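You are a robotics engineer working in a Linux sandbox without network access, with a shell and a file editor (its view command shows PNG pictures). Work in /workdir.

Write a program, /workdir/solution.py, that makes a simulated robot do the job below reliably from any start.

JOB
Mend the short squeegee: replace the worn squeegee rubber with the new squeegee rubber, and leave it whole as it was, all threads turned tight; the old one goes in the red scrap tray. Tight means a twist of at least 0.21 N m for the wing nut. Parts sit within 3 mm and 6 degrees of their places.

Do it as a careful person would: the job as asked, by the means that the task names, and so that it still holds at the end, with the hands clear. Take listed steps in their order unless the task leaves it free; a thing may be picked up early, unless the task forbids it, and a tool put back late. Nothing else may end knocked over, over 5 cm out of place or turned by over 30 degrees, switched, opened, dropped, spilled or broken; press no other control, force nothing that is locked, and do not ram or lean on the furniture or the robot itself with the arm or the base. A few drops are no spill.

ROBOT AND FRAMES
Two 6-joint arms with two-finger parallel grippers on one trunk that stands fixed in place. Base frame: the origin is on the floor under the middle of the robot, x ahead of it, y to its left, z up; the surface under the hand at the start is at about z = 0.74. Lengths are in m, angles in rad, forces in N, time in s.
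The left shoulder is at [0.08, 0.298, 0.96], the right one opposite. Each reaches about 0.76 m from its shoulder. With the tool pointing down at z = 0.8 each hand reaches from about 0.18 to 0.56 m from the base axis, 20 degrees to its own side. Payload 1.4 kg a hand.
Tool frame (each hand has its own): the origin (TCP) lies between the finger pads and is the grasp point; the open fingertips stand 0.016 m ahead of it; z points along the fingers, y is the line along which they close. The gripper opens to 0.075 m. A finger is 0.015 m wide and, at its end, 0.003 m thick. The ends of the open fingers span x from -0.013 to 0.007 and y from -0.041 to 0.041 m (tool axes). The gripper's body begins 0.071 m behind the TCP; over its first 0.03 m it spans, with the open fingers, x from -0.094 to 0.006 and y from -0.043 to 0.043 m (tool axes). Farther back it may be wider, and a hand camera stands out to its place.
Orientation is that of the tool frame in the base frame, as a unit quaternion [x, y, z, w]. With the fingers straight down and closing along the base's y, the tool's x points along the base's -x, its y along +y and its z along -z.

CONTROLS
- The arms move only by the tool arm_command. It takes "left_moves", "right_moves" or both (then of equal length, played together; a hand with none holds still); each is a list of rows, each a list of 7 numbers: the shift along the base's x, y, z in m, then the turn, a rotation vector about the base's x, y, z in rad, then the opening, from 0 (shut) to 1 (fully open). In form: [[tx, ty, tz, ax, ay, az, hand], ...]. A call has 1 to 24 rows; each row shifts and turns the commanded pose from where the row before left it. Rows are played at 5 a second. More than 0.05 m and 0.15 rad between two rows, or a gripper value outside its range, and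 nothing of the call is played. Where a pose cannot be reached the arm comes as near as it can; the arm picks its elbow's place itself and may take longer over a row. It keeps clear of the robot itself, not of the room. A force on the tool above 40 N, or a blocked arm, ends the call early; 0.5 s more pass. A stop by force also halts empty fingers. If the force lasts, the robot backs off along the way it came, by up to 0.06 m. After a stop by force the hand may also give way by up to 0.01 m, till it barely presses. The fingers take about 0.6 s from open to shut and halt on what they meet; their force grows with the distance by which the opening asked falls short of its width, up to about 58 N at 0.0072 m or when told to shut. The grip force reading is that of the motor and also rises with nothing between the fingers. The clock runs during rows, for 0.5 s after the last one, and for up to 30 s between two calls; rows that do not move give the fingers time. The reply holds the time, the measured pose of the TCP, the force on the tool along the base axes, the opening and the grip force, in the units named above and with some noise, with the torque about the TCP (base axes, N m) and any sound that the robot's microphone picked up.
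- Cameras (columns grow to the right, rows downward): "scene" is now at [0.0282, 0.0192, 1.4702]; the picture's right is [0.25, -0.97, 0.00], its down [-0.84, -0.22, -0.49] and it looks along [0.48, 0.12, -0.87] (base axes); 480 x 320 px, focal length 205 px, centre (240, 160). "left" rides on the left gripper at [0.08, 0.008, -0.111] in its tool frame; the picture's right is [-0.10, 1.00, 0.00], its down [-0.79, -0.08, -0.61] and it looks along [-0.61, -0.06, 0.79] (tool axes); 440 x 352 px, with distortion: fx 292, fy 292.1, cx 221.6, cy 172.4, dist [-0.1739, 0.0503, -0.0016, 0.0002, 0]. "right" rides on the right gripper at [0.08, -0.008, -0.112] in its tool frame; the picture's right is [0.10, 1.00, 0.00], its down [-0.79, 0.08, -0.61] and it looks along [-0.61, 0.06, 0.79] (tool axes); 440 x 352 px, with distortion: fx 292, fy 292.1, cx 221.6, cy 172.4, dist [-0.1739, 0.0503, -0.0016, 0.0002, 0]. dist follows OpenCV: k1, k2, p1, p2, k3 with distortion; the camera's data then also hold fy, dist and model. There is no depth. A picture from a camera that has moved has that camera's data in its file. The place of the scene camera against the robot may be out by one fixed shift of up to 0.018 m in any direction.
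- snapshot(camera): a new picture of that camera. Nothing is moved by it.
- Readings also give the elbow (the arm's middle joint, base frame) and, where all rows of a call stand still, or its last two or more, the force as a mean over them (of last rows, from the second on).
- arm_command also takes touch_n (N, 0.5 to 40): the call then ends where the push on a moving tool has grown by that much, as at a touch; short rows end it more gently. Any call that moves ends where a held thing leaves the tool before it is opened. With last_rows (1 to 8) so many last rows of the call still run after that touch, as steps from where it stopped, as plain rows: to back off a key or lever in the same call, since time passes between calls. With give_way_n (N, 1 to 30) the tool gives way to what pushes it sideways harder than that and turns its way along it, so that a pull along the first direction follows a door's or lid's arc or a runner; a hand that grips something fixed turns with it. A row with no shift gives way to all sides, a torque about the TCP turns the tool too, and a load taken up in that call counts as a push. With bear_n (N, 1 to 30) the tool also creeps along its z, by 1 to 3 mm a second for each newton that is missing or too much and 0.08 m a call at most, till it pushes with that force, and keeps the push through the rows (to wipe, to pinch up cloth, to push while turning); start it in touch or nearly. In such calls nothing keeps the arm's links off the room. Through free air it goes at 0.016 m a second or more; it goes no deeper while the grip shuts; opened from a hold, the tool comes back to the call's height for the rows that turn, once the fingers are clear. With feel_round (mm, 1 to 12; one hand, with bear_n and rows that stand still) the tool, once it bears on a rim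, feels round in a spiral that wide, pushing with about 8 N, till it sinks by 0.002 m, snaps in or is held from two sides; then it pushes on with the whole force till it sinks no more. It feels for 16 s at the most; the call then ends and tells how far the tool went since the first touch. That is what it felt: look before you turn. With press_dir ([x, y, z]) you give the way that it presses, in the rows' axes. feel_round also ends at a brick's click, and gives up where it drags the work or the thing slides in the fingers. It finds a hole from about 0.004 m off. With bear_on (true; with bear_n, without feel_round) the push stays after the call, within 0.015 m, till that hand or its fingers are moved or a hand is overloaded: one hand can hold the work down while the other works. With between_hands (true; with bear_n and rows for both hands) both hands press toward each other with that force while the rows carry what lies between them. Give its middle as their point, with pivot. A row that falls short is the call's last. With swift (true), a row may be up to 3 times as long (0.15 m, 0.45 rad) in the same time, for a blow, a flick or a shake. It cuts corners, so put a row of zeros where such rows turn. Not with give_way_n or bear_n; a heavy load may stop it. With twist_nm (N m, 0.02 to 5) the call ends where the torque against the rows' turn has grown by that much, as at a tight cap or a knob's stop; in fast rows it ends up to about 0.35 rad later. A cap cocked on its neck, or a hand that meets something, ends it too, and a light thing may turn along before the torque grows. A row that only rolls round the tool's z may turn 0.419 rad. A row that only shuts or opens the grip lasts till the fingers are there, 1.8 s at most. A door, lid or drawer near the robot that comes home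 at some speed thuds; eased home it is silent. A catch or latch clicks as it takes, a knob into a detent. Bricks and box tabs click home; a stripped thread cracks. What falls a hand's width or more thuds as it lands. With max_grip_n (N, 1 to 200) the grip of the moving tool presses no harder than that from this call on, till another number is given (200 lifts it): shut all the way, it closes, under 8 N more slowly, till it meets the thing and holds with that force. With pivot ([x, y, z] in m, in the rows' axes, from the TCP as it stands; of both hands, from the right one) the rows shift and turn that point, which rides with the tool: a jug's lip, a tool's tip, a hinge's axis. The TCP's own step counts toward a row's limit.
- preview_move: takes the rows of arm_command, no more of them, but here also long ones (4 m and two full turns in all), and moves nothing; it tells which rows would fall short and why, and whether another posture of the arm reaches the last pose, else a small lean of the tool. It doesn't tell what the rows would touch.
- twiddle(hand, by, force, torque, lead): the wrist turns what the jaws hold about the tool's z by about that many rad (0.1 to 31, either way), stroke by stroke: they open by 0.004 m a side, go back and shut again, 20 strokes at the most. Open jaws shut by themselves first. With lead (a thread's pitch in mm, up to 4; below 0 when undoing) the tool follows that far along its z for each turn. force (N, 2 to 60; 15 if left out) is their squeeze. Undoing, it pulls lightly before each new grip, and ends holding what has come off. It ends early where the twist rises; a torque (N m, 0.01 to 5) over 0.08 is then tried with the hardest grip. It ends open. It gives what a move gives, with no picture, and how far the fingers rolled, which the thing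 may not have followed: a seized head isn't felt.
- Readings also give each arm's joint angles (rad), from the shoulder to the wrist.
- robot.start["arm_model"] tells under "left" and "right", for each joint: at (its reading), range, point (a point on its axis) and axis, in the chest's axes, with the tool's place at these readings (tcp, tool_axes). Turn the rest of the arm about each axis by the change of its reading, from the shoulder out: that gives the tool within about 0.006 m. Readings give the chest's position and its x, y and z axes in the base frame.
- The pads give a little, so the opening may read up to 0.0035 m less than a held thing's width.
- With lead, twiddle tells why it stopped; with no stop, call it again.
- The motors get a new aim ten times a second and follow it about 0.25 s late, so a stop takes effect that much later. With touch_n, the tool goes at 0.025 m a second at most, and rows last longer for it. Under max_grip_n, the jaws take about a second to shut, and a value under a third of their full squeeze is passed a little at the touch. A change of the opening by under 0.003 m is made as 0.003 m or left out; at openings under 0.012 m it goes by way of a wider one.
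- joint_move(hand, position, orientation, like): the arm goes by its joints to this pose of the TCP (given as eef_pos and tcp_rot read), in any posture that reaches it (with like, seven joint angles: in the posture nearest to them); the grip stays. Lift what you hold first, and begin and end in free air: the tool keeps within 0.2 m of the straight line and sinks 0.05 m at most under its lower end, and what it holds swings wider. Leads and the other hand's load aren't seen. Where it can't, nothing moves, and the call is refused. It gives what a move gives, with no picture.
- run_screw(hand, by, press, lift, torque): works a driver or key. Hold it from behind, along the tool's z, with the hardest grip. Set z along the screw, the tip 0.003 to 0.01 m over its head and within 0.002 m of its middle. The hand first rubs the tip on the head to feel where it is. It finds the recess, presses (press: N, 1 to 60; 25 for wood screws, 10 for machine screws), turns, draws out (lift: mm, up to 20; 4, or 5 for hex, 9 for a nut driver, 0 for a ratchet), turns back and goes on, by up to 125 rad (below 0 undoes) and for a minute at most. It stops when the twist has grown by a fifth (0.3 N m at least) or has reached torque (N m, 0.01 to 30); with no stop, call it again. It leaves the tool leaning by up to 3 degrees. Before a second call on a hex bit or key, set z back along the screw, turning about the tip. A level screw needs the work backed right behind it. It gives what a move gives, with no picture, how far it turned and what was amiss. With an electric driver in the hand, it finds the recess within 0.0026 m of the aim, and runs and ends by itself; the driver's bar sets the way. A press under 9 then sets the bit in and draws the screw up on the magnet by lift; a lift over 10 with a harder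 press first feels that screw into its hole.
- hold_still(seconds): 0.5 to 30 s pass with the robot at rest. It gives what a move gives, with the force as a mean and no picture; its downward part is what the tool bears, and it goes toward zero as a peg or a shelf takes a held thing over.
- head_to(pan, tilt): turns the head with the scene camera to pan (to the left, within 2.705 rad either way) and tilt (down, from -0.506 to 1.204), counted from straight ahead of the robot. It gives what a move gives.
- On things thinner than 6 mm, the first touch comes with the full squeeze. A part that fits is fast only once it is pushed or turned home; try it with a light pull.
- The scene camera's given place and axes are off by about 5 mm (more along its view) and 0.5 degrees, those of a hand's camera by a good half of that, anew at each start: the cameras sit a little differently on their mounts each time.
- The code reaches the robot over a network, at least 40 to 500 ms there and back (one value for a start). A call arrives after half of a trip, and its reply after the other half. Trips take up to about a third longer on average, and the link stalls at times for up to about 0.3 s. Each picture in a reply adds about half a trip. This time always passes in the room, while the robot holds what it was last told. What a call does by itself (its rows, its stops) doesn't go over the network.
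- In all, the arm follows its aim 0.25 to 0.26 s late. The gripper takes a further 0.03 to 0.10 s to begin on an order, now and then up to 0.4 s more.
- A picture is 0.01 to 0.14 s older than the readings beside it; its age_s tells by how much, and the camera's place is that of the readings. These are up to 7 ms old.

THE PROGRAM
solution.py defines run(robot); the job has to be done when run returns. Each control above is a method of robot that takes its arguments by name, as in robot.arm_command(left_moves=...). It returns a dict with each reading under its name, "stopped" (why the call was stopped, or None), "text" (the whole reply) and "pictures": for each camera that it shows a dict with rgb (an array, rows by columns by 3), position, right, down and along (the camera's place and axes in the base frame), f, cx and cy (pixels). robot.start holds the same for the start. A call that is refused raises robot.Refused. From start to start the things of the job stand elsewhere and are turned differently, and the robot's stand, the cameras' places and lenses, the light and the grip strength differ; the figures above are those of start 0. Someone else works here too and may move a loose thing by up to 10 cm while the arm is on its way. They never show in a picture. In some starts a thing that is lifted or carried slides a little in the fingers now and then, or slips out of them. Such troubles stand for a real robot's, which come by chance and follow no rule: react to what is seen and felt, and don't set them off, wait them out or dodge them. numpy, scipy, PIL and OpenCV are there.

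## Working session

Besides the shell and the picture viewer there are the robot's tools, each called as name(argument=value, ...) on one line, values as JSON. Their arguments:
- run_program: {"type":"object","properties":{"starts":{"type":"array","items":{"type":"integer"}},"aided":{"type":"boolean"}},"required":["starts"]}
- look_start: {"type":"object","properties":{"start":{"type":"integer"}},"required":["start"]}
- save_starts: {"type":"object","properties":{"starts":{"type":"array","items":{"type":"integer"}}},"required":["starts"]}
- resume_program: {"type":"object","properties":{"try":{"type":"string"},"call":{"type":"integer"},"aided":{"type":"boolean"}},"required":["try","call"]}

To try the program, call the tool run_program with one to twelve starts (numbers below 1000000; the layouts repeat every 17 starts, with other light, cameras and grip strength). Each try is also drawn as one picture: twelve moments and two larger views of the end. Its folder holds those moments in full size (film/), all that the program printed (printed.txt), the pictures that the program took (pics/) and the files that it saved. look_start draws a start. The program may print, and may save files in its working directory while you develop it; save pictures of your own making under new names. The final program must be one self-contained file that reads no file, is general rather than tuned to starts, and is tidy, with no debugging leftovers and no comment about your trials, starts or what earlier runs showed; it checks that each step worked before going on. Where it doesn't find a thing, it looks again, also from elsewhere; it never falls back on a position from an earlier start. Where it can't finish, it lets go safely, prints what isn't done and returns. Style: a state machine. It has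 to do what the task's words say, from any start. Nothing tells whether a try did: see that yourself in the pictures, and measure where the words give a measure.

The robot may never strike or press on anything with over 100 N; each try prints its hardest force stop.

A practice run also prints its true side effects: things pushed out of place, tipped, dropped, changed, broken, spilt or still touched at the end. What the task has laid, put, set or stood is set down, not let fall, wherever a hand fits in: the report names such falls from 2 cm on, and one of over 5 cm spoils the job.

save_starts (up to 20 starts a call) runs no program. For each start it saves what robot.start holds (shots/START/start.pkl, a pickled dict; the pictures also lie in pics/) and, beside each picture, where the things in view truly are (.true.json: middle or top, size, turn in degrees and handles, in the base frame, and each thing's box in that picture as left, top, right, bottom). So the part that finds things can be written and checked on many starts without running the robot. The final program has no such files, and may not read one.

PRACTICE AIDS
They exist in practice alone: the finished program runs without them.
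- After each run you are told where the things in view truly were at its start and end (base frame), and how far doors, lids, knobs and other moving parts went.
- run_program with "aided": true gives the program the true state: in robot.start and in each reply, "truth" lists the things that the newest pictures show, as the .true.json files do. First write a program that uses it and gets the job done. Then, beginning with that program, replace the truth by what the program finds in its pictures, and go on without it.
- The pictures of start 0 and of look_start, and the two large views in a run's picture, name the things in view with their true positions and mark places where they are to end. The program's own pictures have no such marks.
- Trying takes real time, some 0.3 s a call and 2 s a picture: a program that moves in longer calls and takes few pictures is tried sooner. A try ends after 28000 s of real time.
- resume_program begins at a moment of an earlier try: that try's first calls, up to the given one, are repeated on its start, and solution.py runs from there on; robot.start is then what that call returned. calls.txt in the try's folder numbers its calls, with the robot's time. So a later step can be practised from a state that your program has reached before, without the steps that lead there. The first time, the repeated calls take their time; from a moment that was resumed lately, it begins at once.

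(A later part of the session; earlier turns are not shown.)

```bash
    def pose_for(self, hand, goal, z=None):
        """The hand's pose that puts its load at goal, or over it at the height z."""
        part = hand.load
        goal = flat_frame(*goal[:2, 3], goal[2, 3] if z is None else z, yaw_of(goal))
        if isinstance(part, Nut):
            goal = flat_frame(*goal[:3, 3], hand.bearing(goal[:3, 3]) - yaw_of(inv(part.held)))
        return pose_of(goal @ inv(part.held), hand.bearing(goal[:3, 3]))

    def let_go(self, hand):
        part, hand.load = hand.load, None
        part.T = level(hand.where() @ part.held)
        self.keep_place(hand)
        self.check(hand, hand.jaws(hand.width + 0.011))
        self.check(hand, hand.move(hand.shifted(z=0.012), pace=0.003, rest=1))
        return part

    def set_down(self, hand, goal):
        """Carries the load to goal, lowers it until it rests, and lets go."""
        part = hand.load
        self.travel(hand, self.pose_for(hand, goal, goal[2, 3] + 0.025))
        known = part.follow(self.look(hand))
        self.check(hand, hand.correct(self.pose_for(hand, goal, goal[2, 3] + 0.012)))
        self.check(hand, hand.correct(self.pose_for(hand, goal, goal[2, 3] + (0.005 if known else 0.011))))
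        self.lower(hand, self.pose_for(hand, goal, goal[2, 3] - 0.0015))
        self.let_go(hand)
        part.T = flat_frame(*part.T[:2, 3], goal[2, 3], yaw_of(part.T))
        if not part.spot([self.look(hand)]):
            part.lost = True

    def set_aside(self, part):
        holding = [hand for hand in self.hands if hand.load is part]
        for place in self.free_places(part):
            if holding[0].margin(self.pose_for(holding[0], place)) > 0.02 if holding else part.lost or self.plan(part, part.T, place):
                return self.set_down(self.pick(part, place), place)
        raise Trouble(f"there is no free place for the {part.name}")

    def put_on_studs(self, part, end, seat):
        """Lowers a part over the stud at that end, or over both for 0, until it rests at the height seat."""
        hand = self.pick(part, self.holder.stud(end, seat))
        foot = BAR_TOP if end else seat
        for aside in (-0.055, -0.07, -0.045):
            self.travel(hand, self.pose_for(hand, self.holder.stud(end) @ frame((aside * (0.4 if end else 1), 0, 0)), CARRY_HEIGHT))
            view = self.look_past_load(hand)
            if view.sure and self.holder.spot(view, (end,) if end else (-1, 1), foot):
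                break
        else:
            raise Trouble("the studs were not made out")
        self.travel(hand, self.pose_for(hand, self.holder.stud(end), CARRY_HEIGHT))
        for feeler in self.FEELERS:
            goal = self.holder.stud(end) @ frame((*feeler, 0))
            self.check(hand, hand.move(self.pose_for(hand, goal, STUD_TOP + 0.014), pace=0.004))
            self.check(hand, hand.move(self.pose_for(hand, goal, STUD_TOP + 0.007), pace=0.004, rest=2))
            if not part.follow(self.look(hand)):
                self.set_aside(part)
                raise Trouble(f"the {part.name} had shifted in the fingers and was set down")
            for z in (STUD_TOP + 0.004, STUD_TOP + 0.0015, STUD_TOP - 0.003):
                self.check(hand, hand.correct(self.pose_for(hand, goal, z), (0.8, 0.8, 0.8)))
                part.T = self.look(hand).tool @ part.held
                print("over studs", (gap(part.T, goal) * np.repeat([1000, 1 / DEG], 3)).round(2), hand.force)
            if part.T[2, 3] < STUD_TOP - 0.0015 or self.lower(hand, self.pose_for(hand, goal, STUD_TOP - 0.005)) < 0.003:
                break
            hand.trim += hand.miss() * (0.7, 0.7, 0, 0, 0, 0.7)
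        else:
            raise Trouble(f"the {part.name} does not go onto the studs")
        hand.pose[:2] -= feeler
        short = self.lower(hand, self.pose_for(hand, self.holder.stud(end), seat - 0.0015))
        print("short of seat", short, hand.force)
        if short > 0.006:
            raise Trouble(f"the {part.name} sticks on the studs")
        self.let_go(hand)
        part.T = flat_frame(*self.holder.stud(end)[:2, 3], seat, yaw_of(part.T))
        return hand

    # -- turning nuts

    def turning_hand(self, nut):
        def ease(hand):
            p = self.holder.stud(nut.end, THREAD_START)[:3, 3]
            return min(0.14, *(hand.margin(np.r_[p, hand.bearing(p) + a, LEAN]) for a in (-np.pi / 2, 0, np.pi / 2))) - 0.015 * hand.parked

        return max(self.hands, key=ease)

    def nut_pose(self, hand, nut, angle, above=0.0):
        """The hand's pose at the nut on its stud, turned by angle from the middle of the wrist's range."""
        x, y, z = nut.T[:3, 3]
        return np.array([x, y, max(z + 0.004, BAR_TOP + 0.0055) + above, hand.bearing(nut.T[:3, 3]) + angle, LEAN])

    def gauge(self, hand, nut, sense):
        """Measures how high a nut sits on its stud and how its wings stand, from two sides.

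        Ends where the next stroke in that sense begins. Returns the wrist's friction on the way."""
        self.travel_short(hand, self.nut_pose(hand, nut, sense * np.pi / 3, 0.018))
        views, drag = [self.look(hand)], []
        for angle in (0, -np.pi / 6, -np.pi / 3):
            self.check(hand, hand.move(self.nut_pose(hand, nut, sense * angle, 0.018), rest=2))
            drag.append(hand.twisting())
        views.append(self.look(hand))
        T = flat_frame(*self.holder.stud(nut.end)[:2, 3], (BAR_TOP + THREAD_START) / 2, yaw_of(nut.T))
        T, fit = nut.match(views, T, 0.003, np.pi / 2, 0.004)
        print(f"nut {nut.end}: {(T[:3, 3] * 1000).round(2)} {yaw_of(T) / DEG:.0f} fit {fit:.2f}")
        if fit < 0.22:
            raise Trouble("the wing nut was not seen on its stud")
        nut.T = T
        return np.mean(drag)

    def travel_short(self, hand, pose):
        """Goes to a pose above a nut, directly where the hand is at that nut already."""
        if hand.parked or np.linalg.norm(hand.pose[:2] - pose[:2]) > 0.008:
            return self.travel(hand, pose, SWING_OPEN)
        self.check(hand, hand.jaws(SWING_OPEN))
        self.check(hand, hand.move(np.r_[pose[:3], hand.pose[3:]], pace=0.006))
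        self.check(hand, hand.move(pose, spin=0.3, rest=1))

    def strokes(self, hand, nut, sense, count, drag=0.0):
        """Turns a nut by half turns, loose for sense 1 and tight for -1. Tells whether it became tight."""
        begin = np.clip(wrap(sense * (yaw_of(nut.T) - hand.bearing(nut.T[:3, 3])) + 0.2, np.pi) - 0.2, -np.pi / 2, np.pi / 2)
        self.check(hand, hand.move(self.nut_pose(hand, nut, sense * begin, 0.018), spin=0.3))
        self.check(hand, hand.move(self.nut_pose(hand, nut, sense * begin, 0.008), pace=0.004, rest=1))
        self.look(hand)
        self.check(hand, hand.correct(self.nut_pose(hand, nut, sense * begin)))
        for k in range(count):
            pose = self.nut_pose(hand, nut, sense * begin)
            if k:
                self.check(hand, hand.jaws(SWING_OPEN))
                self.check(hand, hand.move(pose, trim=trim, spin=0.35, rest=1))
            first = hand.miss()[:3]
            for _ in range(4):
                if (abs(hand.miss()[:3]) < (0.0018, 0.0018, 0.0013)).all():
                    break
                self.check(hand, hand.correct(pose))
            trim = hand.trim
            print("stroke", k, (first * 1000).round(1), (hand.miss()[:3] * 1000).round(1), _, end=" ")
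            self.check(hand, hand.jaws(0))
            if not -0.0035 < hand.width - nut.width < 0.0015:
                raise Trouble("the grip missed the hub of the wing nut")
            left = np.pi / 2 - begin
            while left > 1e-6:
                spare = TIGHT - (hand.twisting() - drag) if left < np.pi / 2 - begin else TIGHT / 2
                if sense < 0 and spare < 0:
                    print("tight", hand.twisting(), drag)
                    return True
                step = left if sense > 0 else min(left, np.clip(0.9 * spare / NUT_STIFFNESS + 2 * DEG, 4 * DEG, 35 * DEG))
                self.swing(hand, nut, sense * step)
                left -= step
            print("w", hand.width, "F", hand.force, "tw %.2f" % hand.twisting())
            begin = -np.pi / 2
        return False

    def swing(self, hand, nut, angle):
        """Turns the gripped nut about its stud, and follows its thread."""
        arm, climb = hand.where()[:3, 3] - nut.T[:3, 3], angle * PITCH / (2 * np.pi)
        poses = [hand.pose + np.r_[(turn((0, 0, s * angle)) - np.eye(3)) @ arm + (0, 0, s * climb * (1 if angle > 0 else 2)), s * angle, 0]
                 for s in np.linspace(0, 1, int(abs(angle) / 0.7) + 2)[1:]]
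        self.check(hand, hand.move(*poses, spin=0.33 if angle > 0 else 0.14, rest=1 if angle > 0 else 2))
        nut.T = flat_frame(*nut.T[:2, 3], np.clip(nut.T[2, 3] + climb, BAR_TOP, THREAD_START), hand.pose[3])


# ---------------------------------------------------------------- the job

class Job(Handling):
    """The state machine. Each state does one step, checks it, and names the next state."""
    STEPS = {"survey_bench": "find the squeegee and the parts", "unscrew_nut": "unscrew the wing nuts",
             "remove_nut": "take the wing nuts off", "remove_bar": "take the clamp bar off",
             "scrap_old": "put the worn rubber in the scrap tray", "fit_new": "fit the new rubber",
             "fit_bar": "put the clamp bar back", "fit_nut": "put the wing nuts back",
             "tighten_nut": "tighten the wing nuts", "inspect": "check the mended squeegee"}
    TRIES = 6

    def __init__(self, robot):
        super().__init__(robot)
        self.state, self.nut = "survey_bench", self.nuts[0]
        self.failures = {}

    def run(self):
        while self.state in self.STEPS:
            self.step()
        self.finish()

    def step(self):
        try:
            self.state = getattr(self, self.state)()
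        except (Trouble, self.robot.Refused) as trouble:
            print(f"{self.STEPS[self.state]}: {trouble}")
            key = self.state, self.nut.end
            self.failures[key] = self.failures.get(key, 0) + 1
            self.recover()
            if self.failures[key] >= self.TRIES:
                names = list(self.STEPS)
                print("not done: " + "; ".join(self.STEPS[name] for name in names[names.index(self.state):]))
                self.state = "given_up"

    def recover(self):
        """Frees a hand that has no load from whatever it grips, and takes it up."""
        for hand in self.hands:
            if not hand.parked:
                hand.take_pose()
                if not hand.load and hand.opening < 0.01:
                    hand.jaws(min(FULL_OPEN, max(hand.width + 0.012, 0.03)))
                hand.move(hand.shifted(z=max(0.0, CARRY_HEIGHT + GRIP_HEIGHT - hand.pose[2])), pace=0.004)

    def finish(self):
        for hand in self.hands:
            try:
                if hand.load:
                    self.set_aside(hand.load)
                if not hand.parked:
                    self.park(hand)
            except (Trouble, self.robot.Refused) as trouble:
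                print(f"clearing the {hand.side} hand: {trouble}")
        if self.state == "done":
            print("done: the new rubber is clamped, both wing nuts are tight, and the worn rubber is in the scrap tray")

    def survey_bench(self):
        self.board = Board()
        for hand in self.hands:
            hand.forget()
        self.find_squeegee_from_afar()
        self.survey()
        for part in (self.new, self.tray):
            part.lost = True
            if not part.spot(self.board.views, 0.36):
                self.find(part)
            print(part.name, (part.T[:3, 3] * 1000).round(1), yaw_of(part.T) / DEG)
        return "unscrew_nut"

    def unscrew_nut(self):
        nut = self.nut
        hand = self.turning_hand(nut)
        self.gauge(hand, nut, 1)
        for _ in range(5):
            before = nut.T[2, 3]
            count = max(0, int(np.ceil((THREAD_START - before) / PITCH * 2))) + 3
            self.strokes(hand, nut, 1, count)
            self.gauge(hand, nut, 1)
            if THREAD_START - 0.001 < nut.T[2, 3] < before + (count - 1) * PITCH / 2 - 0.0003:
                return "remove_nut"
        raise Trouble("the wing nut does not come free")

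    def remove_nut(self):
        self.set_aside(self.nut)
        if self.nut is self.nuts[0]:
            self.nut = self.nuts[1]
            return "unscrew_nut"
        return "remove_bar"

    def remove_bar(self):
        self.set_aside(self.bar)
        return "scrap_old"

    def place_in_tray(self):
        T = level(self.tray.T) @ frame((-self.old.middle[0, 3], 0, 0))
        T[2, 3] = TRAY_FLOOR
        return min((T, self.old.turned(T)), key=lambda F: abs(wrap(yaw_of(F) - yaw_of(self.old.T))))

    def in_tray(self):
        corners = apply(inv(level(self.tray.T)) @ self.old.T @ self.old.middle, [RUBBER_HALF * (a, b, 1) for a in (-1, 1) for b in (-1, 1)])
        return not self.old.lost and (abs(corners[:, :2]) < TRAY_HALF[:2]).all() and corners[:, 2].max() < 2 * TRAY_HALF[2]

    def scrap_old(self):
        hand = self.pick(self.old, self.place_in_tray())
        for _ in range(4):
            before = self.tray.T
            self.travel(hand, self.within_reach(hand, self.pose_for(hand, self.place_in_tray(), CARRY_HEIGHT)))
            if not self.tray.spot([self.look_past_load(hand)]):
                self.find(self.tray, hand)
            elif apart(self.tray.T, before) < 0.008:
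                break
        if hand.margin(self.pose_for(hand, self.place_in_tray())) < 0:
            self.set_aside(self.old)
            raise Trouble("the scrap tray is out of reach with this grip")
        self.set_down(hand, self.place_in_tray())
        if not self.in_tray():
            raise Trouble("the worn rubber does not lie in the scrap tray")
        return "fit_new"

    def fit_slab(self, part, seat):
        hand = self.put_on_studs(part, 0, seat)
        seen = part.spot([self.look(hand)], 0.03)
        print(part.name, seen, (gap(part.T, self.holder.stud(0, seat)) * np.repeat([1000, 1 / DEG], 3)).round(2))
        if not seen or (abs(gap(part.T, self.holder.stud(0, seat))[:3]) > (0.003, 0.005, 0.004)).any():
            raise Trouble(f"the {part.name} does not lie on its seat")

    def fit_new(self):
        self.fit_slab(self.new, PLATE_TOP)
        return "fit_bar"

    def fit_bar(self):
        self.fit_slab(self.bar, RUBBER_TOP)
        self.nut = self.nuts[1]
        return "fit_nut"

    def fit_nut(self):
        self.put_on_studs(self.nut, self.nut.end, THREAD_START)
        return "tighten_nut"

    def tighten_nut(self):
        nut = self.nut
        hand = self.turning_hand(nut)
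        drag = self.gauge(hand, nut, -1)
        for _ in range(6):
            tight = self.strokes(hand, nut, -1, 8, drag)
            self.gauge(hand, nut, -1)
            if tight and nut.T[2, 3] > BAR_TOP + 0.001:
                self.strokes(hand, nut, 1, 4)
                raise Trouble("the wing nut binds before it is down")
            if tight:
                self.nut = self.nuts[0]
                return "fit_nut" if nut is self.nuts[1] else "inspect"
        raise Trouble("the wing nut does not become tight")

    def inspect(self):
        return "done"


def run(robot):
    Job(robot).run()
E
python3 - <<'E'
def sub(path, a, b):
    s=open(path).read(); assert a in s, (path,a); open(path,'w').write(s.replace(a,b,1))
sub('/workdir/src/a_base.py',"TIGHT = 0.42\n","SWING_OPEN = 0.043\nTIGHT = 0.42\n")
sub('/workdir/src/g_job.py',"        hand.trim[:2] += hand.miss()[:2] * 0\n","")
sub('/workdir/src/d_arm.py',"""        self.aim = self.read
        self.work = frame((0, 0, -BOARD_TOP))
        self.mount = inv(self.read) @ View(start["pictures"][side]).read
        self.camera_shift = np.eye(4)
        self.errors = np.zeros(len(self.SPREAD))
        self.trim = np.zeros(6)
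        self.unread = np.zeros(6)
        self.load = self.tone = None
        self.parked = False
        self.sights = []
        self.pose = np.zeros(5)
        self.take_pose()
""","""        self.mount = inv(self.read) @ View(start["pictures"][side]).read
        self.load = None
        self.parked = False
        self.pose = np.zeros(5)
        self.forget()

    def forget(self):
        \"\"\"Begins with the plain readings.\"\"\"
        self.work = frame((0, 0, -BOARD_TOP))
        self.camera_shift = np.eye(4)
        self.errors, self.unread = np.zeros(len(self.SPREAD)), np.zeros(6)
        self.sights, self.tone = [], None
        self.take_pose()
""")
E
./build.sh; cat > devlib.py <<'E'
import sys, pickle, time, traceback, builtins, os, glob
sys.path.insert(0,'/workdir')
import numpy as np
np.set_printoptions(suppress=True,linewidth=170,precision=2)
import core
from core import *
_f=open('dev.txt','w')
SPY=[None]
def log(*a,end='\n'):
    _f.write((f'[{SPY[0].n}] ' if SPY[0] and log.fresh else '')+' '.join(str(x) for x in a)+end); _f.flush(); log.fresh=end=='\n'
log.fresh=True
core.print=log
class Spy:
    def __init__(s,robot): s._r=robot; s.start=robot.start; s.Refused=robot.Refused; s.n=0; s.truth=None; s.clock=0; SPY[0]=s; s.pics=0
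    def __getattr__(s,name):
        f=getattr(s._r,name)
        def g(**kw):
            r=f(**kw); s.n+=1
            if r.get('truth'): s.truth=r['truth']
            if r.get('pictures'): s.pics+=1
            s.clock=r.get('clock',s.clock)
            if r.get('stopped'): log('STOP',r['stopped'],r['text'][:200].replace('\n',' '))
            for k in r:
                if 'sound' in k or 'heard' in k: log('SOUND',r[k])
            return r
        return g
U=np.repeat([1e3,1/DEG],3)
def PP(T): return np.r_[T[:3,3]*1e3,turn_of(T[:3,:3])/DEG]
def things(robot,*names):
    return [(t['name'][:9],[round(x*1000) for x in t['centre']],round(t['yaw']),t['tilt']) for t in (robot.truth or []) if 'centre' in t and any(n in t['name'] for n in names)]
def attach(job,robot):
    job.robot=robot
    for h in job.hands: h.robot=robot
def slim(v):
    import copy
    v=copy.copy(v); v.log=v.warmth=v.greenness=v.lightness=v.tensor=None; return v
def fat(v):
    v.log = np.log(v.rgb.astype(np.float32) + 8); soft = cv2.GaussianBlur(v.log, (0, 0), 0.8)
    v.warmth = soft[..., 0] - soft[..., 2]; v.greenness = soft[..., 1] - (soft[..., 0] + soft[..., 2]) / 2; v.lightness = soft.mean(2); return v
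def save(job,name):
    r=job.robot; job.calls=r.n; attach(job,None)
    views=job.board.views; sights=[h.sights for h in job.hands]
    if len(glob.glob('s_*.pkl')): 
        job.board.views=[]
        for h in job.hands: h.sights=[]
    pickle.dump(job,open(name,'wb')); attach(job,r); job.board.views=views
    for h,s in zip(job.hands,sights): h.sights=s
def load(path,robot):
    job=pickle.load(open(path,'rb')); attach(job,robot); robot.n=job.calls; return job
VIEWS=[]
_look=Cell.look
def look(self,hand):
    v=_look(self,hand); VIEWS.append((self.robot.n,getattr(self,'state',''),hand.side,slim(v)))
    log('   look',hand.side[0],'' if v.sure else 'UNSURE',v.tool[:3,3]*1e3,'miss',hand.miss()*U,'F',hand.force,'w',hand.width,things(self.robot,*WATCH.get(self.state,('nut',))) if self.robot.truth else '')
    return v
WATCH={'remove_bar':('bar','holder'),'scrap_old':('worn','holder','tray'),'fit_new':('new','holder'),'fit_bar':('bar','new','holder')}
Cell.look=look
def drive(robot,path=None,until=None):
    robot=Spy(robot); t=time.time()
    try:
        job=load(path,robot) if path else Job(robot)
        while job.state in job.STEPS and job.state!=until:
            log('=== STATE',job.state,job.nut.end,'clock',robot.clock,'pics',robot.pics,'real %.0f'%(time.time()-t))
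            job.step()
            save(job,f's_{robot.n}.pkl')
        if job.state!=until: job.finish()
        log('=== END',job.state,'clock',robot.clock,'pics',robot.pics,'real %.0f'%(time.time()-t),job.failures)
        print(job.state,job.failures)
    except Exception: log(traceback.format_exc()); print('EXC')
    pickle.dump(VIEWS,open('views.pkl','wb'))
E
cat > solution.py <<'E'
import sys; sys.path.insert(0,'/workdir')
from devlib import *
def run(robot): drive(robot)
E
python3 -c "import core"; python3 -m pyflakes core.py 2>/dev/null; df -h /workdir | tail -1; nproc
```

```text
/dev/vda        252G  5.2G   76G   7% /
2
```

run_program(starts=[0,9], aided=true)

```text
start 0: the program ran to its end; ended at 796 s after 498 calls; force stops 0; side effects: none; picture: runs/016_start0/film.png
truly, at the start (base frame, m): new squeegee rubber middle [0.419, 0.345, 0.761], turned -90.0 degrees; clamp bar middle [0.405, 0.11, 0.768], turned -90.0 degrees; wing nut middle [0.405, 0.155, 0.781], turned -90.0 degrees; wing nut middle [0.405, 0.065, 0.781], turned -90.0 degrees; worn squeegee rubber middle [0.393, 0.11, 0.759], turned -90.0 degrees; red scrap tray top [0.425, -0.13, 0.753], turned -90.0 degrees; red scrap tray middle [0.425, -0.13, 0.761], turned -90.0 degrees; squeegee work board middle [0.375, 0.11, 0.748], turned -90.0 degrees; squeegee holder middle [0.429, 0.11, 0.767], turned -90.0 degrees; squeegee leaflet middle [0.679, 0.192, 0.873], turned -103.0 degrees
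truly, at the end (base frame, m): new squeegee rubber middle [0.419, 0.345, 0.761], turned -90.0 degrees; clamp bar middle [0.276, 0.111, 0.753], turned -90.0 degrees; wing nut middle [0.329, 0.169, 0.758], turned -25.0 degrees; wing nut middle [0.329, 0.051, 0.758], turned 138.0 degrees; worn squeegee rubber middle [0.444, -0.11, 0.768], turned -90.0 degrees; red scrap tray top [0.424, -0.129, 0.753], turned -90.0 degrees; squeegee work board middle [0.375, 0.11, 0.748], turned -90.0 degrees; red scrap tray middle [0.424, -0.129, 0.761], turned -90.0 degrees; squeegee holder middle [0.429, 0.11, 0.767], turned -90.0 degrees
given_up {('scrap_old', -1): 6}

start 9: the program ran to its end; ended at 108 s after 138 calls; force stops 0; side effects: none; picture: runs/016_start9/film.png
truly, at the start (base frame, m): new squeegee rubber middle [0.519, 0.295, 0.761], turned -90.0 degrees; clamp bar middle [0.505, 0.06, 0.768], turned -90.0 degrees; wing nut middle [0.505, 0.105, 0.781], turned -90.0 degrees; wing nut middle [0.505, 0.015, 0.781], turned -90.0 degrees; worn squeegee rubber middle [0.493, 0.06, 0.759], turned -90.0 degrees; red scrap tray top [0.525, -0.18, 0.753], turned -90.0 degrees; squeegee work board middle [0.475, 0.06, 0.748], turned -90.0 degrees; squeegee holder middle [0.529, 0.06, 0.767], turned -90.0 degrees; red scrap tray middle [0.525, -0.18, 0.761], turned -90.0 degrees; squeegee leaflet middle [0.742, 0.109, 0.873], turned -94.0 degrees
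truly, at the end (base frame, m): new squeegee rubber middle [0.519, 0.295, 0.761], turned -90.0 degrees; clamp bar middle [0.505, 0.06, 0.768], turned -90.0 degrees; wing nut middle [0.505, 0.105, 0.781], turned -90.0 degrees; wing nut middle [0.505, 0.015, 0.781], turned -90.0 degrees; worn squeegee rubber middle [0.493, 0.06, 0.759], turned -90.0 degrees; red scrap tray top [0.525, -0.18, 0.753], turned -90.0 degrees; red scrap tray middle [0.525, -0.18, 0.761], turned -90.0 degrees; squeegee work board middle [0.475, 0.06, 0.748], turned -90.0 degrees
given_up {('survey_bench', 1): 6}
```

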